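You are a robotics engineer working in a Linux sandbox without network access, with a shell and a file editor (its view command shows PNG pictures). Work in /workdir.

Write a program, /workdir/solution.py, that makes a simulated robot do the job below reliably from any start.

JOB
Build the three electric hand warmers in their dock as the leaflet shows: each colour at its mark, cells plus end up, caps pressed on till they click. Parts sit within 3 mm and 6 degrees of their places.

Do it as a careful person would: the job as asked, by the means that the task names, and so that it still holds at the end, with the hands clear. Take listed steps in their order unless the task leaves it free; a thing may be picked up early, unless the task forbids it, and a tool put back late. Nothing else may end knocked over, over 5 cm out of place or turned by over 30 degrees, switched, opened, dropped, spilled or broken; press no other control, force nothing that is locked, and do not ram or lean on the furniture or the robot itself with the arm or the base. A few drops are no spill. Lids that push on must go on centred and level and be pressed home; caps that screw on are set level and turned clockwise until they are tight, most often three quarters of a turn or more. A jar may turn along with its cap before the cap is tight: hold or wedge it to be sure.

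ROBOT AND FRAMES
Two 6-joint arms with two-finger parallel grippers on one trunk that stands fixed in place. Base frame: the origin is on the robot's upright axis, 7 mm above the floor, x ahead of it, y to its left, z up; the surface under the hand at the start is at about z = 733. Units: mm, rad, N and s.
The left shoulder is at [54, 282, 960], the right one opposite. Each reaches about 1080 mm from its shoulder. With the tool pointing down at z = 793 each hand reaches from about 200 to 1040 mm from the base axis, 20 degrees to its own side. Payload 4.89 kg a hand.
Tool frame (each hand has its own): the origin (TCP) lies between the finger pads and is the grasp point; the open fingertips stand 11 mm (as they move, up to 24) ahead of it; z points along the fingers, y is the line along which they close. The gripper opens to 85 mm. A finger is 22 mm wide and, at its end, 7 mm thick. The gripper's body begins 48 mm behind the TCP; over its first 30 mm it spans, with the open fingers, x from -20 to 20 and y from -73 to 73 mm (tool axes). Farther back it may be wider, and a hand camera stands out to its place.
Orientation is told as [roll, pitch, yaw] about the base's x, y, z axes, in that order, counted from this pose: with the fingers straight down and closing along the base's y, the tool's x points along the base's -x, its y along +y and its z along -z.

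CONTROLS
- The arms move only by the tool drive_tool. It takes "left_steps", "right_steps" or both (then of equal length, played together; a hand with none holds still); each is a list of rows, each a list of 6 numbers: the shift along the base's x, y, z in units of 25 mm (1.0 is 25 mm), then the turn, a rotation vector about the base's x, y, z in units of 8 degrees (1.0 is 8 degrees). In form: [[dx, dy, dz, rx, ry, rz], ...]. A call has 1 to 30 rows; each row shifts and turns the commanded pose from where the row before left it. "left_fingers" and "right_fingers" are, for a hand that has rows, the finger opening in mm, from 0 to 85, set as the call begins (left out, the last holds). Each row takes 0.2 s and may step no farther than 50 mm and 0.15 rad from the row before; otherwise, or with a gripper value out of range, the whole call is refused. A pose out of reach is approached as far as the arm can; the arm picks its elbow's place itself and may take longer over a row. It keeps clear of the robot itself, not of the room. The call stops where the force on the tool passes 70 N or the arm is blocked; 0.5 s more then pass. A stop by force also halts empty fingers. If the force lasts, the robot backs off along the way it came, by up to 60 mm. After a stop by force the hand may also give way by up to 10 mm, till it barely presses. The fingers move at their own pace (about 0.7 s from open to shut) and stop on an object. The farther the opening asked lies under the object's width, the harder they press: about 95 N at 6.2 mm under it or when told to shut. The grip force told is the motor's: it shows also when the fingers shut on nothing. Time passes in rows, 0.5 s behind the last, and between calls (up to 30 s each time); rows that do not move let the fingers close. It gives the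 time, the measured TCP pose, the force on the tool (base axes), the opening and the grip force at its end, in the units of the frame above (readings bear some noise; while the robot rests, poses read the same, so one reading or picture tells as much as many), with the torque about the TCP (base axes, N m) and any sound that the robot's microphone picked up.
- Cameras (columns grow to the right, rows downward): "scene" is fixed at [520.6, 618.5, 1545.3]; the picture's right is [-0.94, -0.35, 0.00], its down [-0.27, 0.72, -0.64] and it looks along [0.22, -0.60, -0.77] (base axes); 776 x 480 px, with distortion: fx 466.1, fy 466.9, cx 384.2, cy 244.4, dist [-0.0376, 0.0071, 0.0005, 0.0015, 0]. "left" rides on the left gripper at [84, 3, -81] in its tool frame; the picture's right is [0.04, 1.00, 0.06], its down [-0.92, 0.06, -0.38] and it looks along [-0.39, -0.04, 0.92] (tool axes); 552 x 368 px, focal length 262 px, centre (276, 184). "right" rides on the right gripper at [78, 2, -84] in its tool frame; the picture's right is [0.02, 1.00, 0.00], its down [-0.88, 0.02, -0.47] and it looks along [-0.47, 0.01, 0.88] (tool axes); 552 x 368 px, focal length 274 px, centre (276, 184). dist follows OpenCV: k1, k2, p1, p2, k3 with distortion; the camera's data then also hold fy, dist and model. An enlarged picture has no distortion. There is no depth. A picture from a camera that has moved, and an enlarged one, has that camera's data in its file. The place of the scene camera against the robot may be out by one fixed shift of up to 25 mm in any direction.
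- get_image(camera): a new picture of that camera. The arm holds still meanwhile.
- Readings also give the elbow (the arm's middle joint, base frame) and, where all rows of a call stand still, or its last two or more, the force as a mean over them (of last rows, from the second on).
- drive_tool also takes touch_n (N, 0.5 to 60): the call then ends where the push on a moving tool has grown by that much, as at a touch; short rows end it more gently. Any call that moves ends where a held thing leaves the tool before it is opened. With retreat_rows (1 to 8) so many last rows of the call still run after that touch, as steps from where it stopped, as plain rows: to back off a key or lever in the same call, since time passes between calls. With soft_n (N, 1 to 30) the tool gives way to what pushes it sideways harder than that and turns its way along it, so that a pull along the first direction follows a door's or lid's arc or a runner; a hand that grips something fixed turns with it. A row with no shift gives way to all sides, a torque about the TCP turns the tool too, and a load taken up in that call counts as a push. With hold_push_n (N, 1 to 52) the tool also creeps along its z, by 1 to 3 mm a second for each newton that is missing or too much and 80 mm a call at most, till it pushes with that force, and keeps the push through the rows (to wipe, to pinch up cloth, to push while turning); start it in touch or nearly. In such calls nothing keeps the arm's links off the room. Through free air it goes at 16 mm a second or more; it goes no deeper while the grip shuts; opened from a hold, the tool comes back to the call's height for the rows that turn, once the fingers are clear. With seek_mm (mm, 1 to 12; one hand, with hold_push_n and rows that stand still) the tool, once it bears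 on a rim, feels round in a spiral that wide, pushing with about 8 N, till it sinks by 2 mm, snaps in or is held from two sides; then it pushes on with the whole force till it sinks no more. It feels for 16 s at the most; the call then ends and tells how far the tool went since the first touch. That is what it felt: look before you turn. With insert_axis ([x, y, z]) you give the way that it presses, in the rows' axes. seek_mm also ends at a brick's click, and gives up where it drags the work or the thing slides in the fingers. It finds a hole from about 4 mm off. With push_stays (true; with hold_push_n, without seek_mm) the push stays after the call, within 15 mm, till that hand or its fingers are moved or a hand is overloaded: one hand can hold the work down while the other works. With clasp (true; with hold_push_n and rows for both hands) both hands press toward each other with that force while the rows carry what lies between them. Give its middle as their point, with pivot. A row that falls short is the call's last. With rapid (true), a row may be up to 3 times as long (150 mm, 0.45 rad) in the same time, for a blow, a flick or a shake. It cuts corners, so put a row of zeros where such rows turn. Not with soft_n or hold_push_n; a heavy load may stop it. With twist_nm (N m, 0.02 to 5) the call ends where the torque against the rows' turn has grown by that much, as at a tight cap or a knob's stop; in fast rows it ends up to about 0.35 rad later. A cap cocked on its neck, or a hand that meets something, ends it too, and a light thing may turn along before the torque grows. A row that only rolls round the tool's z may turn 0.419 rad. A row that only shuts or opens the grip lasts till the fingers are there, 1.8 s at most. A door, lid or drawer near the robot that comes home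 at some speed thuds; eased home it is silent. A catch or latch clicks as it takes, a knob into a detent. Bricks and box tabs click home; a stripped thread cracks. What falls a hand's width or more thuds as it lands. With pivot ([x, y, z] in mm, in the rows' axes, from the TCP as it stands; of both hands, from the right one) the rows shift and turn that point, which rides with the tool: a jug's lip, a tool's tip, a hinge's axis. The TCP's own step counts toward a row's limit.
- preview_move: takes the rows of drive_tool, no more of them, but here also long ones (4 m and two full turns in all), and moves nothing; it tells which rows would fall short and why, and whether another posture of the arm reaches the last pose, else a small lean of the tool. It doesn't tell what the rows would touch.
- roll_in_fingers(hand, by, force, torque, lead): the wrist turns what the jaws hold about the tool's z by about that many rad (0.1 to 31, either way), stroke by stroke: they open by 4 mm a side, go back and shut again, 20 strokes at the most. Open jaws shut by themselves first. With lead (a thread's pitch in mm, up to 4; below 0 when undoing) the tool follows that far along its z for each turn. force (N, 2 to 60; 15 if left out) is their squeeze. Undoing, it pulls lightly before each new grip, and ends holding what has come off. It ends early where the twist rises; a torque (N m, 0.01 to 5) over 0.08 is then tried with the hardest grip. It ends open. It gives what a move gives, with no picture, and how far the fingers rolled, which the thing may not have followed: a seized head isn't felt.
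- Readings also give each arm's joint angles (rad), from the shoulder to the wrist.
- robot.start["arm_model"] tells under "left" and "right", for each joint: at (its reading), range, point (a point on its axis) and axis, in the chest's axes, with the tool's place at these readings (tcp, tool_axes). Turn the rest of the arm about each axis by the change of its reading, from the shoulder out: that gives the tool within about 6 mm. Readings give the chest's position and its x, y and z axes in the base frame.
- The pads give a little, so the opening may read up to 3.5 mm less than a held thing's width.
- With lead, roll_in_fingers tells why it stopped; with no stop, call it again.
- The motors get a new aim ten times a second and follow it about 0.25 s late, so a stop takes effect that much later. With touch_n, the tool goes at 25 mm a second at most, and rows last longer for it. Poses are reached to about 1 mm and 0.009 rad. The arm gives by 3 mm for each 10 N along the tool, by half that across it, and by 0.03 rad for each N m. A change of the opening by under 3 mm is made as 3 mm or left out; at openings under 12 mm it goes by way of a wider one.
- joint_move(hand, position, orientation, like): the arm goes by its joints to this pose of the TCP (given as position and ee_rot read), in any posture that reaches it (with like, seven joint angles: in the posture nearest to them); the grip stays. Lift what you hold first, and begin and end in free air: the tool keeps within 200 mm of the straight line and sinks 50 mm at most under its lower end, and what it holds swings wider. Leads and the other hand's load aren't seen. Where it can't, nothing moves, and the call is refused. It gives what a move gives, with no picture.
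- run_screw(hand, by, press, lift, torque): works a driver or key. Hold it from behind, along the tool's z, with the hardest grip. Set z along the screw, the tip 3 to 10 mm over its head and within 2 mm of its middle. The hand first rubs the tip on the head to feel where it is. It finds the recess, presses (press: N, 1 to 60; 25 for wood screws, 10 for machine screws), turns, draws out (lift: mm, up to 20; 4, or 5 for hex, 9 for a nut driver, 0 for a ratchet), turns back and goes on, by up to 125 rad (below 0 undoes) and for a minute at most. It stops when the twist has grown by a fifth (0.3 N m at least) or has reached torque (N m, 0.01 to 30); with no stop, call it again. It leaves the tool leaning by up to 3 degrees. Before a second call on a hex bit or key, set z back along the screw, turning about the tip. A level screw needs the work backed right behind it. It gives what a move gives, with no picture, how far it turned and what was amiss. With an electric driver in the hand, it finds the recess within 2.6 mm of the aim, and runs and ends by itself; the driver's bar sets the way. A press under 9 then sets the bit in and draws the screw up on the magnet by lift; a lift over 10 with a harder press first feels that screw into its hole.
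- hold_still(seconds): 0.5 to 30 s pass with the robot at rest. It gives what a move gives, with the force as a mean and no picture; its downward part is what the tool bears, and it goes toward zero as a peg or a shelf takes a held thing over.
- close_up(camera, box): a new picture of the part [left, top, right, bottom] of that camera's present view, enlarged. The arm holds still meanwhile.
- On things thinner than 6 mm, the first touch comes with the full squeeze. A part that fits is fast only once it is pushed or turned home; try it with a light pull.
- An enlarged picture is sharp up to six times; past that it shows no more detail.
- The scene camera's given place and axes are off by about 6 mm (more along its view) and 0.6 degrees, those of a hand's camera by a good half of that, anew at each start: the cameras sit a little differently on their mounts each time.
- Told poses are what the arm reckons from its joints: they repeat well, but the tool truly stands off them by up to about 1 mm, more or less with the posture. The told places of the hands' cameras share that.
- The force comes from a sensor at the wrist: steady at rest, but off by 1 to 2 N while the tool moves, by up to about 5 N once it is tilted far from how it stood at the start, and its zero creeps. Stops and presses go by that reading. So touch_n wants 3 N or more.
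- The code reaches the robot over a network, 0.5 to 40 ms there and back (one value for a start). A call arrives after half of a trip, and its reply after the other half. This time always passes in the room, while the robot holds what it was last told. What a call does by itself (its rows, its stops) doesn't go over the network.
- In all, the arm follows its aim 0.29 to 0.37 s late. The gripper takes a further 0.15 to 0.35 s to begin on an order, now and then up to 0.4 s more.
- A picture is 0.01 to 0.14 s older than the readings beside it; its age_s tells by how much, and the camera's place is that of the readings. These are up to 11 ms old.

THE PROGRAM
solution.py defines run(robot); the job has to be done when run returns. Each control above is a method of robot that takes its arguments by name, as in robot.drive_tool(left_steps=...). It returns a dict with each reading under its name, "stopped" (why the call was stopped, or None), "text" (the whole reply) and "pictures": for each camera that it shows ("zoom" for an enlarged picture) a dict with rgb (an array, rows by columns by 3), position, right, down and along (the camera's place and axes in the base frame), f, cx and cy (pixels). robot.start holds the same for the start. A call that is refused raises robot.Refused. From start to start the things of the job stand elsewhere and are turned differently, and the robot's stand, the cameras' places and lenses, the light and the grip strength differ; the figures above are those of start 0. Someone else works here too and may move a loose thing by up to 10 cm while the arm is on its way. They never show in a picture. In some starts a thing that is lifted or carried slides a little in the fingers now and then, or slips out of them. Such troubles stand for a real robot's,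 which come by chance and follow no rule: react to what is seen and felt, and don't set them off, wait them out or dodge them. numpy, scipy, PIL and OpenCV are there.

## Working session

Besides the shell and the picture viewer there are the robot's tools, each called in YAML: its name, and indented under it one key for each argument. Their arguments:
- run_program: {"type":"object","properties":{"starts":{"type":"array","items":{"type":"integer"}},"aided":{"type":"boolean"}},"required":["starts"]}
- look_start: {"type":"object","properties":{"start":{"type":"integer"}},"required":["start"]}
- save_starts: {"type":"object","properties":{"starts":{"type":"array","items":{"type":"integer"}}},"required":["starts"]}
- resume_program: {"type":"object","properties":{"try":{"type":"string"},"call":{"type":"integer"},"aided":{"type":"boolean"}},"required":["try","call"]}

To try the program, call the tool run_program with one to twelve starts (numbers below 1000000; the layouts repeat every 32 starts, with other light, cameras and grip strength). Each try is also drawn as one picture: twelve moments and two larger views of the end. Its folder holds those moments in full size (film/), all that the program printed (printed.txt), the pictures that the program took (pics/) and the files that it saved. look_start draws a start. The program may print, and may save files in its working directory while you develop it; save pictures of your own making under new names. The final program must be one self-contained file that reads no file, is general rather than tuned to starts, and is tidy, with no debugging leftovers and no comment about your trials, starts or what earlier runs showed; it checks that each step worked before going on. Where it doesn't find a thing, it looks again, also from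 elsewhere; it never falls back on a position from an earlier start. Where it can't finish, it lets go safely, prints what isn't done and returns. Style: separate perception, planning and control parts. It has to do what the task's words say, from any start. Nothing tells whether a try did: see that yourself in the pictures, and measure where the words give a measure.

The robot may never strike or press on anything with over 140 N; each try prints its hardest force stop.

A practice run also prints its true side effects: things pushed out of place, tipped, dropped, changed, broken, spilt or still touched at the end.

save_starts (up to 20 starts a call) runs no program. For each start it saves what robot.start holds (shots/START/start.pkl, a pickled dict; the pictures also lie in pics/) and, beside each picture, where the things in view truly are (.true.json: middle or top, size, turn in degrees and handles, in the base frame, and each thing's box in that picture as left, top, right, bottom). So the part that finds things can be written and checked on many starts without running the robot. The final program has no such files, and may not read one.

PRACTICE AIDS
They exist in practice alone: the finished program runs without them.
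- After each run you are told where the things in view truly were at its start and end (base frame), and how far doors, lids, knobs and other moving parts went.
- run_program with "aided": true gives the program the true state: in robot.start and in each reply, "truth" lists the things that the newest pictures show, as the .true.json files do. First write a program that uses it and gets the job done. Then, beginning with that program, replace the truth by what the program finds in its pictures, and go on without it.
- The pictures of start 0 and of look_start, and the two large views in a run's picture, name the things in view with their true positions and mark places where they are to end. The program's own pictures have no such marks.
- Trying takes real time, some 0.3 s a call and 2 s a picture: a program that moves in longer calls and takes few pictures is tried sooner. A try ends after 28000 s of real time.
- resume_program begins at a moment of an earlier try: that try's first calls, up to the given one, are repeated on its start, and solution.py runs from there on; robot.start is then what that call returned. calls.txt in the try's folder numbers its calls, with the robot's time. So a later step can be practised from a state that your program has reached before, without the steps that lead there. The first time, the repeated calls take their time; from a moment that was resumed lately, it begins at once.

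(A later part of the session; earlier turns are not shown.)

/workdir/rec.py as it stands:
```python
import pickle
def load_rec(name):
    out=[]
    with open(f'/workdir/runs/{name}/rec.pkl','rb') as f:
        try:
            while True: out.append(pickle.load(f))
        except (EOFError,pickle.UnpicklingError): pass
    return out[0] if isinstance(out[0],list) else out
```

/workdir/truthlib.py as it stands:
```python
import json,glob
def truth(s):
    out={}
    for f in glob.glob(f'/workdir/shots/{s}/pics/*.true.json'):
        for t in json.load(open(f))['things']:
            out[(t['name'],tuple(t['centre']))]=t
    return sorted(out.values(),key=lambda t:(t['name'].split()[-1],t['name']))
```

```bash
cd /workdir && cat dev.py dbg.py show.py; ls runs/028_start194; grep -c leant runs/028*/log.txt; cut -c1-260 runs/028_start194/log.txt | grep -v '^ ' | head -80
```

```text
# ---- development harness ----
import pickle as _pk, time as _tm, traceback as _tb
np.set_printoptions(precision=1, suppress=True, linewidth=200)
class _Rec:
    def __init__(s): s.n = 0; s.pics = 0; s.f = None
    def __len__(s): return s.n
    def append(s, e):
        s.n += 1; s.pics += e[0] != 'drive_tool'
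        if s.f: _pk.dump(e, s.f); s.f.flush()
_LOG = []; _REC = _Rec(); _CLK = [0]; _LF = []
def _log(*a):
    _LOG.append('%6.1f ' % _CLK[0] + ' '.join(str(x) for x in a))
    for f in _LF: f.write(_LOG[-1] + '\n'); f.flush()
def _rest(p):
    z = p.pose[2]; return 'U' if z[2] > .7 else 'D' if z[2] < -.7 else 'B' if abs(z[1]) > .7 else 'N'
def _ps(p): return '%s%s m%.2f %s y%d t%d' % (p, _rest(p), p.merit, p.middle, heading(p.pose[:3, 0]), angle_between(p.pose[:3, 2], UP))
class _Rob:
    def __init__(s, r): s.r = r; s.start = r.start; s.Refused = r.Refused; _REC.append(('start', {}, r.start))
    def __getattr__(s, n):
        def call(**k):
            r = getattr(s.r, n)(**k); _REC.append((n, k, r)); _CLK[0] = r.get('clock', _CLK[0])
            if n == 'drive_tool':
                side = 'left' if 'left_steps' in k else 'right'
                ex = [l[:130] for l in r['text'].split('\n') if not l.startswith(('left_', 'right_', 'chest', 'clock', 'left joints', 'right joints', 'hardest', 'mean'))]
                if ex or r['stopped'] or np.linalg.norm(r[side + '_contact_force']) > (6 if r[side + '_opening'] > 14 else 45):
                    _log('   #%d' % (len(_REC) - 1), side[0], np.array(r[side + '_position']), 'F', np.array(r[side + '_contact_force']), 'op', r[side + '_opening'], r[side + '_finger_force'], ex)
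            return r
        return call
def _wrap(owner, name, after):
    f = getattr(owner, name) if owner else globals()[name]
    def g(*a, **k):
        t = _tm.process_time(); r = f(*a, **k); after(r, _tm.process_time() - t, *a); return r
    if owner: setattr(owner, name, g)
    else: globals()[name] = g
_wrap(None, 'calibrate', lambda r, t, *a: _log('dock', r[0][:3, 3], '%.1f s=%.4f' % (heading(r[0][:3, 0]), r[1])))
for _n in ('resting_candidates', 'askew_candidates'): _wrap(Bench, _n, lambda r, t, b, *a, _n=_n: r and _log(_n, len(r), 'cpu %.1f' % t))
_wrap(Bench, 'map_obstacles', lambda r, t, b, *a: _log('stock #%d' % (len(_REC) - 1), len(b.loose), 'of', sum(not s.filled for s in b.seats), ''.join('01'[s.filled] for s in b.seats), '\n   ' + '\n   '.join(map(_ps, b.loose)), '\n   obst', [(o[:, :2].mean(0).astype(int).tolist(), int(o[0, 2] - b.table), len(o)) for o in b.obstacles if len(o) > 4]))
_wrap(Planner, 'next_plan', lambda m, t, *a: _log('DRAG #%d' % (len(_REC) - 1), _ps(m.part), m.pull, m.side, 'tilt %d' % angle_between(m.tool[:3, 2], -UP), 'cpu %.1f' % t) if isinstance(m, Drag) else _log('MOVE #%d' % (len(_REC) - 1), m and (_ps(m.part), m.side, 'cost %.1f w %.1f tilt %d' % (m.cost, m.width, angle_between(m.grasp[:3, 2], -UP)), str(m.seat) if m.seat else m.spot[:3, 3]), 'cpu %.1f' % t))
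_wrap(Bench, 'review', lambda r, t, b, *a: _log('REVIEW', b.dock[:3, 3], '%.1f' % heading(b.dock[:3, 0]), ''.join('01'[s.filled] for s in b.seats), len(b.trays), len(b.sockets), 'cpu %.1f' % t))
_wrap(None, 'refit', lambda r, t, p, v, *a: len(v) <= 2 and a and type(a[0]) is list and r.merit > .3 and _log('   fit #%d' % (len(_REC) - 1), p.kind, len(v), 'm%.2f' % r.merit, 'd', r.middle - p.middle, as_vector(r.pose @ inverse(p.pose))[3:]))
_wrap(None, 'fit_pose', lambda r, t, sh, p, v, fr, *a: list(fr) == [1, 1, 1, .3, .3, .3] and _log('   reg %.2f' % r[1], (r[0] - p)[:3, 3], as_vector(inverse(v[0].pose) @ r[0] @ inverse(p) @ v[0].pose)))
_wrap(Job, 'check_seat', lambda r, t, j, seat, *a: _log('   SEAT', seat.offset))
_run = run
_print = print
def print(*a): _log(*a); _print('%.0f' % _CLK[0], *a)
def run(robot):
    if not getattr(robot, 'offline', 0) == 1:
        _LF.append(open('log.txt', 'w')); _REC.f = open('rec.pkl', 'wb')
    try: _run(_Rob(robot))
    except Exception: print(_tb.format_exc()[-900:])
    _print('calls', len(_REC), 'pics', _REC.pics)
import subprocess,sys,pickle,time
subprocess.run([sys.executable,'/workdir/build.py'])
sys.path.insert(0,'/workdir')
from sol import *
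import sol
from mont import montage
from rec import load_rec
np.set_printoptions(precision=2,suppress=True,linewidth=170)
def tool_of(e):
    T=np.eye(4); T[:3,:3]=e['R']; T[:3,3]=e['pos']; return T
def load(path):
    D=pickle.load(open(path,'rb')); S=D[0] if isinstance(D,tuple) else D
    cams={}
    for e in S:
        if e['side'] not in cams: cams[e['side']]=Camera(e['pic'],tool_of(e))
    V=[View(e['pic'],cams[e['side']],e['op']) for e in S]
    return V,cams,D
def draw(view,items,z=1,blockers=(),crop=None):
    im=cv2.resize(view.rgb[...,::-1],None,fx=z,fy=z,interpolation=cv2.INTER_CUBIC)
    for shape,pose in items:
        e=find_edges(shape,pose,view,4,blockers)
        if not len(e.points): continue
        ok=(e.strength*ramp(np.abs(e.offset),3,1.5)).max(1)
        for p,o in zip(view.project(e.points),ok):
            cv2.circle(im,tuple(np.round(((p+.5)*z-.5)*16).astype(int)),12,(0,255,255) if o>.5 else (0,0,255),-1,cv2.LINE_AA,4)
    if crop is not None:
        c=view.project(crop[0])*z; r=crop[1]*z*view.focal/np.linalg.norm(view.eye-crop[0])
        im=cv2.getRectSubPix(im,(int(3*r),int(2*r)),(float(c[0]),float(c[1])))
    return im
from truthlib import truth
def cal(st):
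    V,cams,D=load(f'runs/008_start{st}/S.pkl'); P,s,M=pickle.load(open('tmp/cal.pkl','rb'))[st]
    for k in cams: cams[k].mount=M[k]
    return V,cams,D,P,s
def kind_of(t): return t['name'].split()[-1]
def colour_of(t): c=t['name'].split()[0]; return c if c in COLOURS else None
import os
class Run:
    def __init__(s,name):
        s.R=R=load_rec(name)
        class F: start=R[0][2]
        s.arms={k:Arm(F,k) for k in SIDES}; s.V={}; s.tool={}; s.surveys=[]; cur=[]
        for k,(n,a,r) in enumerate(R):
            if n=='drive_tool':
                for arm in s.arms.values(): arm.read(r)
                s.tool[k]=s.arms['left' if 'left_steps' in a else 'right'].pose
            elif n in('get_image','close_up') and a['camera']!='scene':
                arm=s.arms[a['camera']]; s.V[k]=View(list(r['pictures'].values())[0],arm.camera,arm.opening)
                if n=='get_image' and arm.pose[2,3]<1100: cur.append(k)
                elif n=='close_up' and cur: s.surveys.append(cur); cur=[]
        if cur: s.surveys.append(cur)
        f=f'/workdir/runs/{name}/cal.pkl'; ov=s.views(s.surveys[0])
        if not os.path.exists(f):
            d,sc=calibrate(ov,*find_dock(ov)); pickle.dump((d,sc,{k:a.camera.mount for k,a in s.arms.items()}),open(f,'wb'))
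        s.dock,s.scale,M=pickle.load(open(f,'rb'))
        for k in M: s.arms[k].camera.mount=M[k]
        s.bench=Bench(ov,s.dock,s.scale)
    def views(s,ks): return [s.V[k] for k in ks if k in s.V]
    def fill(s,kinds):
        for seat in s.bench.seats: seat.filled=seat.kind in kinds
def rest(p):
    z=p.pose[2]; return 'U' if z[2]>.7 else 'D' if z[2]<-.7 else 'B' if abs(z[1])>.7 else 'N'
def ps(p): return '%s%s m%.2f %s y%d t%d'%(p,rest(p),p.merit,p.middle.round(1),heading(p.pose[:3,0 if abs(p.pose[2,2])>.7 else 2]),angle_between(p.pose[:3,2],UP))
def shares(part,views,blockers=()):
    out=[]
    for paint,end,points in part.shape.patches:
        pl=[(v,patch_pixels(part,points,v,blockers)) for v in views if part.turns_end_to(end,v)]
        vals=[x for v,px in pl if px.size for x in look_up(v.paints[paint],px)[0]]
        out.append('%s %.2f'%(paint,np.mean(vals)/255) if len(vals)>=3 else '-')
    return ' '.join(out)+' sup %.2f'%Edges.joined([find_edges(part.shape,part.pose,v,4,blockers) for v in views]).support()
import re
def stocks(name):
    out=[]; filled=None
    for l in open(f'/workdir/runs/{name}/log.txt'):
        m=re.search(r'stock #(\d+) (\d+) of (\d+) (\S+)',l)
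        if m: out.append((int(m[1]),int(m[2]),int(m[3]),m[4]))
    return out
def restock(r,name,i,filled=None,verbose=True):
    end,_,n,bits=stocks(name)[i]; b=r.bench; ks=[s for s in r.surveys if s[-1]<=end][-1][-(24 if name<'019' else 30):]
    bits=filled or (bits if bits[0] in '01' else '1'*(18-n)+'0'*n)
    for s,c in zip(b.seats,bits): s.filled=s.done=c=='1'; s.offset=np.zeros(3)
    ov=r.views(ks); views=ov+r.views(range(ks[-1]+1,end+1)); b.loose=[]; r.ov,r.all=ov,views
    for find in (b.resting_candidates,b.askew_candidates):
        t=time.time(); c=find(ov); sl=b.shortlist(c,.36,1); b.take_stock(b.loose+c,views)
        if verbose and c: print(name,i,find.__name__,len(c),'short',len(sl),'->',len(b.loose),'of',bits.count('0'),'%.1fs'%(time.time()-t),'| odd:',[ps(p) for p in b.loose if p.merit<.7 or angle_between(p.pose[:3,2],UP)>4],'| spare:',[ps(p) for p in sl if not any(p.overlaps(q) for q in b.loose)])
    b.map_obstacles(ov); return b
import pickle,sys,cv2,numpy as np
from mont import montage
from rec import load_rec
ims=[]; cols=int(sys.argv[1]); w=int(sys.argv[2])
for a in sys.argv[3:]:
    if 'start' in a: R=load_rec(a); n=a.split('start')[1]; continue
    k=int(a); p=R[k][2]['pictures']; im=np.ascontiguousarray(list(p.values())[0]['rgb'][...,::-1]); cv2.putText(im,n+':'+str(k),(3,18),0,0.7,(0,255,255),2); ims.append(im)
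montage(ims,'tmp/m.png',cols,w,w*2//3)
calls.txt
film
film.png
log.txt
pics
printed.txt
rec.pkl
solution.py
runs/028_start194/log.txt:0
runs/028_start197/log.txt:0
runs/028_start200/log.txt:0
runs/028_start205/log.txt:0
runs/028_start207/log.txt:0
runs/028_start209/log.txt:0
```

```bash
cd /workdir && cat src/5_parts.py src/6_bench.py
```

```text
# ======================================================================================
# Perception: the loose parts
# ======================================================================================

# The ways in which a part can rest, each with the range of turns that look different.
RESTS = {"upright": (np.eye(4), 180), "broad side": (turn(x=90), 360), "narrow side": (turn(y=90), 360),
         "upside down": (turn(x=180), 180)}
LOOSE_FREEDOM = (3, 3, 1, 3, 3, 7)
ASKEW_FREEDOM = (3, 3, 3, 10, 10, 10)


@dataclass(eq=False)
class Part:
    """A part in some pose; `merit` tells from 0 to 1 how well pictures bear that out."""
    kind: str
    shape: Shape
    pose: np.ndarray
    colour: str = ""
    merit: float = 0.0

    def __str__(self):
        return f"{self.colour} {self.kind}".strip()

    @property
    def solids(self):
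        return [apply(self.pose, points) for points in self.shape.solids]

    @property
    def corners(self):
        return apply(self.pose, self.shape.corners)

    @property
    def tipped(self):
        """By how many quarter turns the part is off upright."""
        return round(angle_between(self.pose[:3, 2], UP) / 90)

    @property
    def middle(self):
        return apply(self.pose, self.shape.middle)

    @property
    def top(self):
        return apply(self.pose, self.shape.high * UP)

    @property
    def box(self):
        return self.pose, self.shape.low, self.shape.high

    def turns_end_to(self, end, view):
        return end == AROUND or angle_between(end * self.pose[:3, 2], view.eye - self.middle) < 62

    def end_for_end(self):
        return replace(self, pose=self.pose @ shift(*self.shape.middle) @ turn(x=180) @ shift(*-self.shape.middle))

    def overlaps(self, other):
        if np.linalg.norm(self.middle - other.middle) > 80:
            return False
        lattice = np.array(list(itertools.product((-0.3, 0, 0.3), repeat=3)))
        for one, two in ((self, other), (other, self)):
            inner = apply(inverse(two.pose) @ one.pose, one.shape.middle + lattice * one.shape.size)
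            if (np.abs(inner - two.shape.middle) < 0.42 * two.shape.size).all(1).any():
                return True
        return False


def rests_of(kind):
    return [rest for rest in RESTS if (kind, rest) != ("cell", "narrow side")]


def resting(shape, rest):
    """The pose in which the shape rests that way on the level z = 0, its middle over the origin."""
    pose = RESTS[rest][0] @ shift(*-shape.middle)
    return shift(z=-apply(pose, shape.corners)[:, 2].min()) @ pose


def patch_pixels(part, points, view, blockers):
    """Where the view shows those of the part's surface points that it can see."""
    points = apply(part.pose, points[~part.shape.hides(points, apply(inverse(part.pose), view.eye))])
    return view.project(points[view.shows(points, blockers)])[None]


def likeness(part, views, blockers, patches=slice(None)):
    """From 0 to 1: whether those of the part's patches that can be seen have the right paint.

    The ends of a lying part may be in deep shade, so they only tip the balance.
    """
    firm, faint = [], []
    for paint, end, points in part.shape.patches[patches]:
        facing = [view for view in views if part.turns_end_to(end, view)]
        places = [(view, patch_pixels(part, points, view, blockers)) for view in facing]
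        samples = [(value / 255, view.detail_at(part.middle) ** 2)
                   for view, pixels in places if pixels.size for value in look_up(view.paints[paint], pixels)[0]]
        if len(samples) >= 3:
            values, weights = zip(*samples)
            (faint if end != AROUND and part.tipped == 1 else firm).append(np.average(values, weights=weights))
    if not firm:
        return 0.0
    return float(ramp(min(firm), 0.04, 0.25) * ramp(np.mean(firm), 0.2, 0.45) * (0.6 + 0.4 * np.mean(faint or 1)))


def wrong_way_up(part, views, blockers):
    """Whether the part is a cell that plainly shows its minus end where its plus end should be."""
    flipped = part.end_for_end()
    return part.kind == "cell" and likeness(flipped, views, blockers) > likeness(part, views, blockers) + 0.5


def hue_of(part, views, blockers):
    points = next(points for paint, _, points in part.shape.patches if paint == "tint")
    total = np.zeros(3)
    for view in views:
        pixels = patch_pixels(part, points, view, blockers)
        if pixels.size:
            total += look_up(view.paint("tint"), pixels)[0] @ (look_up(view.rgb, pixels)[0] * view.camera.gains)
    return float(cv2.cvtColor(total.astype(np.float32)[None, None], cv2.COLOR_RGB2HSV)[0, 0, 0])


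def refit(part, views, freedom=LOOSE_FREEDOM, blockers=(), **options):
    """The part moved to where the views show its edges, with their support as its merit."""
    pose, support = fit_pose(part.shape, part.pose, views, freedom, blockers, **options)
    return replace(part, pose=pose, merit=support)


def judged(part, views, blockers=(), coarse=False):
    """The fitted part, with a merit that also takes in its paint; coarse views may blur all but the main paint."""
    main = 0.75 * likeness(part, views, blockers, slice(1)) if coarse else 0.0
    return replace(part, merit=part.merit * max(main, likeness(part, views, blockers)))


def telling_views(part, views, count):
    """The best few views of the part, and the best ones of each of its ends."""
    chosen = []
    for end in (AROUND, TOP, BOTTOM):
        facing = [view for view in views if part.turns_end_to(end, view)]
        chosen += best_views(facing, part.middle, count if end == AROUND else 2)
    return list(dict.fromkeys(chosen))


class PaintSpace:
    """For each small cube over the table, the share of views that show the parts' paints there.

    Where a view shows one of the known parts, it has no say, unless a dark one is covered by something coloured.
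    """
    PAINTS = ("tint", "green", "dark")

    def __init__(self, views, grid, table, known):
        self.origin, self.step = np.r_[grid.low, table], grid.step
        self.levels = table + np.arange(0, 150, grid.step)
        total = np.zeros((len(self.levels), *grid.shape, 4), np.float32)
        for view in views:
            holes = disc(6 * view.focal / (view.eye[2] - table))
            layers = [cv2.morphologyEx(view.paint(paint), cv2.MORPH_CLOSE, holes) for paint in self.PAINTS]
            covering = (layers[0] > 0.5) & view.clear_of([part.solids[0] for part in known if part.kind != "bridge"])
            telling = view.clear_of([part.corners for part in known]) | covering
            image = np.dstack([*layers, np.ones_like(layers[0])]) * telling[..., None]
            for level, z in zip(total, self.levels):
                level += grid.lay(view, image, z)
        *sums, self.votes = total.transpose(3, 1, 2, 0).copy()
        self.shares = dict(zip(self.PAINTS, sums / np.maximum(self.votes, 2)))

    def scores(self, shape, poses, cubes):
        """For each pose about each cube: how far the shape has its paint inside it and not around it."""
        size = self.shares["tint"].shape
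        columns = cubes[:, :1] * size[1] + cubes[:, 1:2]

        def paint_at(pose, growth):
            samples = []
            for paint, end, points in shape.patches:
                if end == AROUND:
                    points = apply(pose, points + growth * 2 * (points - shape.middle) / shape.size)[::2]
                    x, y, z = np.rint(points / self.step).astype(int).T
                    z = (z + cubes[:, 2:]).clip(0, size[2] - 1)
                    samples.append(self.shares[paint].take((columns + x * size[1] + y) * size[2] + z, mode="clip"))
            return np.hstack(samples).mean(1)

        return np.array([paint_at(pose, -2.5) - 0.7 * paint_at(pose, 7) for pose in poses])

    def resting_poses(self, shape, rests, floor, area):
        """Likely poses of a shape that rests flat on the floor, somewhere in the area."""
        cubes = np.c_[np.argwhere(area), np.rint((floor[area] - self.origin[2]) / self.step).astype(int)]
        nearby = ndimage.uniform_filter(self.shares[shape.patches[0][0]], (5, 5, 1))
        cubes = cubes[nearby[tuple((cubes + [0, 0, 2]).T)] > 0.3]
        for rest in rests * (len(cubes) > 0):
            poses = [turn(z=yaw) @ resting(shape, rest) for yaw in range(0, RESTS[rest][1], 12)]
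            scores = self.scores(shape, poses, cubes)
            best = np.zeros(area.shape, np.float32)
            best[cubes[:, 0], cubes[:, 1]] = scores.max(0)
            peaks = (best == cv2.dilate(best, disc(12 / self.step))) & (best > 0.3)
            for k in np.nonzero(peaks[cubes[:, 0], cubes[:, 1]])[0]:
                yield shift(*self.origin + self.step * cubes[k]) @ poses[scores[:, k].argmax()]

    def any_poses(self, shape, floor, area, count):
        """Likely poses of a shape in any attitude, at so many lumps of its paint near enough to the floor."""
        shares, blur = self.shares[shape.patches[0][0]], shape.size.prod() ** (1 / 3) / self.step
        lumps = ndimage.gaussian_filter(shares, blur / 5) - ndimage.gaussian_filter(shares, blur / 1.5)
        lumps *= area[..., None] * self.votes / (self.votes + 3)
        borne = self.levels < cv2.dilate(floor, disc(4))[..., None] + shape.size.max() / 2 + 10
        peaks = np.argwhere((lumps == ndimage.maximum_filter(lumps, 13)) & (lumps > 0.1) & borne)
        turns = Rotation.random(600, 0).as_rotvec(degrees=True)
        attitudes = [turn(*vector) @ shift(*-shape.middle) for vector in turns]
        for peak in peaks[np.argsort(-lumps[tuple(peaks.T)])[:count]]:
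            cubes = peak + list(itertools.product(range(-3, 4), repeat=3))
            cubes = cubes[cubes[:, 2] >= 0]
            scores, chosen = self.scores(shape, attitudes, cubes), []
            for k in np.argsort(-scores.max(1)):
                alike = (np.abs((attitudes[k] * other)[:3, :3].sum(0)).min() > 0.93 for other in chosen)
                if len(chosen) < 10 and not any(alike):
                    chosen.append(attitudes[k])
                    yield shift(*self.origin + self.step * cubes[scores[k].argmax()]) @ attitudes[k]


def try_candidates(candidates, views, blockers, freedom=LOOSE_FREEDOM, coarse=False):
    """The candidates that have some merit once each is fitted in its best few views."""
    fitted = []
    for candidate in candidates:
        swallowed = any(other.merit > 0.55 and other.shape.size.prod() > 2.5 * candidate.shape.size.prod()
                        and other.overlaps(candidate) for other in fitted)
        if not swallowed:
            around = [other.box for other in blockers if not other.overlaps(candidate)]
            telling = telling_views(candidate, views, 6 if coarse else 3)
            fitted.append(judged(refit(candidate, telling, freedom, around), telling, around, coarse))
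    return [part for part in fitted if part.merit > 0.3]


def winners(parts, least):
    """The best of the parts, no two in the same place; in doubt a part counts as upright."""
    def rank(part):
        return part.merit * (0.88 if part.tipped else 1.0)

    chosen = []
    for part in sorted(parts, key=rank, reverse=True):
        if rank(part) > least and not any(part.overlaps(other) for other in chosen):
            chosen.append(part)
    return chosen


def name_colours(parts, colours, views, blockers):
    """Gives each of some parts of one kind another of the colours, by its hue."""
    hues = [hue_of(part, best_views(views, part.middle, 4), [other.box for other in blockers if other is not part])
            for part in parts]
    misfit = wrapped(np.array(hues)[:, None] - [np.mean(HUES[colour]) for colour in colours]) ** 2
    for row, column in zip(*linear_sum_assignment(misfit)):
        parts[row].colour = colours[column]


# ======================================================================================
# Perception: all that is known about the workplace
# ======================================================================================

# The leaflet's steps in their order: how high above the pocket's floor each kind sits, and where along it.
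STEPS = {"core": (0.0, (0,)), "shell": (14.2, (0,)), "cell": (14.2, (-BAY_OFFSET, BAY_OFFSET)),
         "bridge": (70.8, (0,)), "cap": (58.2, (0,))}
# How far above its seat each kind meets what it goes into or over.
ENTRY = {"core": 10.0, "shell": 49.5, "cell": 49.5, "bridge": 8.6, "cap": 27.1}
MATES = {"core": "dock", "shell": "core", "cell": "core", "bridge": "cell", "cap": "bridge"}
TINTED = ("core", "shell", "cap")


@dataclass(eq=False)
class Seat:
    """The place of one part in the warmer of some colour, in the dock's frame.

    It is `filled` once a part is in it, and `done` once that part is known to be home.
    `offset` tells how far from its ideal place that part was last seen.
    """
    kind: str
    warmer: str
    local: np.ndarray
    offset: np.ndarray = None
    filled: bool = False
    clicked: bool = False
    done: bool = False

    def __str__(self):
        return f"{self.kind} of the {self.warmer} warmer"

    def takes(self, part):
        return part.kind == self.kind and part.colour in ("", self.warmer)


class Bench:
    """The table with the dock, the trays, the parts and whatever else stands on it."""

    def __init__(self, views, dock, scale):
        self.dock, self.scale = dock, scale
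        self.dock_shape = dock_shape(scale)
        self.shapes = part_shapes(scale)
        self.table = dock[2, 3] - DOCK_HEIGHT * scale
        self.seats = [Seat(kind, colour, shift(mark + x * scale, 0, (z - POCKET_DEPTH) * scale))
                      for kind, (z, places) in STEPS.items()
                      for colour, mark in read_marks(views, dock, scale).items() for x in places]
        self.grid = Grid(*WORKSPACE, 4)
        self.trays, self.sockets = [], []
        self.locate_trays(views)
        self.leaflet = find_leaflet(views, dock, self.table)
        self.loose = []
        self.awkward = []  # tool poses in which a step has failed
        self.bumps = []  # top outlines of unseen things that an arm has met
        self.map_obstacles(views)

    def locate_trays(self, views):
        trays = find_trays(views, self.table + TRAY_RIM)
        if len(trays) >= len(self.trays):
            self.trays = [fit_rims(views, tray, self.table) for tray in trays]
            self.sockets = [top for tray in self.trays for top in find_sockets(views, tray, self.table, self.scale)]

    def locate_dock(self, views):
        """Follows the dock if it has been shifted."""
        found = find_dock(views)
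        guesses = [self.dock] + ([placed(found[0], [*found[0][:2, 3], self.dock[2, 3]])] if found else [])
        fits = [fit_pose(self.dock_shape, guess, best_views(views, guess[:3, 3], 10), [5, 5, 0, 0, 0, 1.5],
                         reaches=(16, 6, 3, 1.5)) for guess in guesses]
        pose, support = max(fits, key=lambda fit: fit[1])
        corners = self.dock_shape.corners
        if support > 0.45 and np.abs(apply(pose, corners) - apply(self.dock, corners)).max() > 1.2:
            self.dock = pose

    def review(self, views):
        """Finds the dock and the trays anew, and gives up the seats of a warmer that no longer stands."""
        self.locate_dock(views)
        self.locate_trays(views)
        for colour in COLOURS:
            filled = [seat for seat in self.seats if seat.warmer == colour and seat.filled]
            if not any(self.still_holds(seat, views) for seat in filled if seat.kind in TINTED):
                for seat in filled:
                    seat.filled = seat.clicked = seat.done = False

    def still_holds(self, seat, views):
        part = self.part_at(seat)
        return refit(part, best_views(views, part.middle), [1, 1, 1, 1, 1, 1], self.seat_blockers(seat)).merit > 0.42

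    def step(self):
        """The kind of part whose turn it is; None when all is built."""
        return next((seat.kind for seat in self.seats if not seat.done), None)

    def open_seats(self, kind):
        return [seat for seat in self.seats if seat.kind == kind and not seat.filled]

    def part_at(self, seat):
        return Part(seat.kind, self.shapes[seat.kind], self.dock @ seat.local, seat.warmer * (seat.kind in TINTED))

    def entered(self, part, seat):
        """Whether the part is in the seat, or far enough on its way into it to be pressed home."""
        offset = part.middle - self.part_at(seat).middle
        twist = 0 if seat.kind == "cell" else wrapped(2 * (heading(part.pose[:3, 0]) - heading(self.dock[:3, 0]))) / 2
        return (np.linalg.norm(offset[:2]) < 3.5 and -4 < offset[2] < ENTRY[seat.kind] * self.scale - 3
                and angle_between(part.pose[:3, 2], UP) < 8 and abs(twist) < 7)

    def seated(self):
        return [self.part_at(seat) for seat in self.seats if seat.filled]

    def strays(self):
        """The loose parts that lie on the dock, the uppermost first."""
        over = [part for part in self.loose
                if (np.abs(apply(inverse(self.dock), part.middle)) < self.dock_shape.high + 5)[:2].all()]
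        return sorted(over, key=lambda part: -part.middle[2])

    def blockers(self, but=None):
        """Boxes round everything that may hide a loose part."""
        dock = self.dock, self.dock_shape.low, self.dock_shape.high
        return [dock] + [part.box for part in self.loose + self.seated() if part is not but]

    def seat_blockers(self, seat):
        """Boxes round everything that may hide the part in a seat."""
        covering = seat.kind not in ("shell", "cell")
        others = [self.part_at(other) for other in self.seats
                  if other.filled and other is not seat and not (covering and other.warmer == seat.warmer)]
        boxes = [(part.pose, points.min(0), points.max(0))
                 for part in others + self.loose for points in part.shape.solids]
        return self.blockers()[:1] + boxes + self.obstacle_boxes()

    def obstacle_boxes(self):
        return [(np.eye(4), np.r_[top[:, :2].min(0), self.table], top.max(0)) for top in self.obstacles]

    def supports(self):
        """Top outlines of what parts may rest on, other than the table."""
        return ([np.c_[tray, np.full(4, self.table + TRAY_FLOOR)] for tray in self.trays]
                + [apply(self.dock, self.dock_shape.corners)])

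    def rims(self):
        rims = []
        for tray in self.trays:
            inner = tray + 2 * RIM_WIDTH * unit(tray.mean(0) - tray)
            rims += [np.c_[[tray[k - 1], tray[k], inner[k - 1], inner[k]], np.full(4, self.table + TRAY_RIM)]
                     for k in range(4)]
        return rims

    def outlines(self, but=None):
        """Point sets that cover everything on the table, each up to its highest point."""
        parts = [points for part in self.loose + self.seated() if part is not but for points in part.solids]
        return self.supports() + self.rims() + self.sockets + self.leaflet + self.obstacles + self.bumps + parts

    def relief(self, grid, outlines):
        heights = np.full(grid.shape, self.table, np.float32)
        for points in sorted(outlines, key=lambda points: points[:, 2].max()):
            grid.filled(heights, points, points[:, 2].max())
        return heights

    def fellows(self, seat, kind):
        """The seats of some kind in the same warmer."""
        return [other for other in self.seats if other.warmer == seat.warmer and other.kind == kind]

    def aim_for(self, seat, kind):
        """The seat's pose, shifted toward where its warmer's parts of that kind really sit."""
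        offsets = [other.offset for other in self.fellows(seat, kind) if other.done]
        return shift(*0.7 * np.mean(offsets or [UP], 0)[:2]) @ self.dock @ seat.local

    def registered(self, views, blockers):
        """Those of the views that show the dock with what is fast in it, each moved to fit that exactly."""
        fast = [seat for seat in self.seats if seat.done and seat.kind in TINTED]
        pieces = [(self.dock_shape, np.eye(4))] + [(self.shapes[seat.kind], seat.local) for seat in fast]
        shape = Shape([apply(local, points) for piece, local in pieces for points in piece.solids],
                      [apply(local, points) for piece, local in pieces for points in piece.lines])
        others = self.loose + [self.part_at(seat) for seat in self.seats if seat.filled and seat not in fast]
        blockers = blockers + [part.box for part in others] + self.obstacle_boxes()
        fits = [fit_pose(shape, self.dock, [view], [1, 1, 1, 0.3, 0.3, 0.3], blockers, frame=view.pose,
                         reaches=(4 + np.linalg.norm(view.eye - self.dock[:3, 3]) / 60, 4, 1.5)) for view in views]
        return [view.moved(self.dock @ inverse(pose)) for view, (pose, support) in zip(views, fits) if support > 0.45]

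    def open_area(self):
        """Where parts are looked for: on the table, but not in tall things."""
        tall = ndimage.binary_erosion(self.relief(self.grid, self.obstacles) > self.table + 110, disc(5))
        return self.top & ~tall & (self.relief(self.grid, self.leaflet) < self.table + 40)

    def resting_candidates(self, views):
        """Whatever in an overview may be a part that rests flat on something, or is in a seat."""
        seated = self.seated()
        space, floor = PaintSpace(views, self.grid, self.table, seated), self.relief(self.grid, self.supports())
        parts = [Part(kind, shape, pose) for kind, shape in self.shapes.items() if self.open_seats(kind)
                 for pose in space.resting_poses(shape, rests_of(kind), floor, self.open_area())]
        parts += [part.end_for_end() for part in parts if part.tipped == 1 and part.kind != "core"]
        parts = [part for part in parts if not any(part.overlaps(other) for other in seated)]
        inside = [replace(self.part_at(seat), pose=shift(z=z) @ self.part_at(seat).pose)
                  for seat in self.open_seats(self.step()) for z in np.arange(0, ENTRY[seat.kind], 5)]
        inside += [part.end_for_end() for part in inside if part.kind == "cell"]
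        return try_candidates(parts + inside, views, seated, coarse=True)

    def askew_candidates(self, views):
        """Whatever may be a part in any attitude, of the kinds of which too few have been made out."""
        sure = [part for part in self.loose if part.merit > 0.65]
        missing = {kind: len(self.open_seats(kind)) - sum(part.kind == kind for part in sure) for kind in STEPS}
        if not any(missing.values()):
            return []
        space = PaintSpace(views, self.grid, self.table, sure + self.seated())
        floor = self.relief(self.grid, self.known())
        parts = [Part(kind, shape, pose) for kind, shape in self.shapes.items() if missing[kind]
                 for pose in space.any_poses(shape, floor, self.open_area(), missing[kind] + 5)]
        parts += [part.end_for_end() for part in parts]
        parts = try_candidates(parts, views, sure + self.seated(), ASKEW_FREEDOM, coarse=True)
        return [part for part in parts if not self.sunk(part)]

    def sunk(self, part):
        """Whether the part would reach into the table, a tray or the dock, as only a shadow can."""
        floor = cv2.erode(self.relief(self.grid, self.supports()), disc(1))
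        depth = (floor[self.grid.cells(part.corners)] - part.corners[:, 2]).max()
        return depth > 4 + POCKET_DEPTH * (part.kind == "core")

    def shortlist(self, candidates, least, spare=0):
        """The best candidates of each kind, as many as are still needed and some to spare."""
        best = winners(candidates, least)
        return [part for kind in STEPS
                for part in [part for part in best if part.kind == kind][:len(self.open_seats(kind)) + spare]]

    def take_stock(self, candidates, views):
        """Decides which candidates are the loose parts."""
        likely = self.shortlist(candidates, 0.4) + self.seated()
        self.loose = self.shortlist(try_candidates(candidates, views, likely), 0.48)
        for kind in TINTED:
            parts = [part for part in self.loose if part.kind == kind]
            if parts:
                name_colours(parts, [seat.warmer for seat in self.open_seats(kind)], views, self.loose)
        for seat in self.open_seats(self.step()):
            for part in self.loose:
                if seat.takes(part) and self.entered(part, seat):
                    seat.filled = True
                    self.loose.remove(part)
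                    break

    def known(self):
        """The corners of the trays, the dock and the parts."""
        return ([np.vstack([top, top - TRAY_FLOOR * UP, top + (TRAY_RIM - TRAY_FLOOR) * UP]) for top in self.supports()]
                + self.sockets + [part.corners for part in self.loose + self.seated()])

    def map_obstacles(self, views):
        self.obstacles, self.bare, self.top = find_obstacles(views, self.grid, self.table, self.known(), self.leaflet)
```

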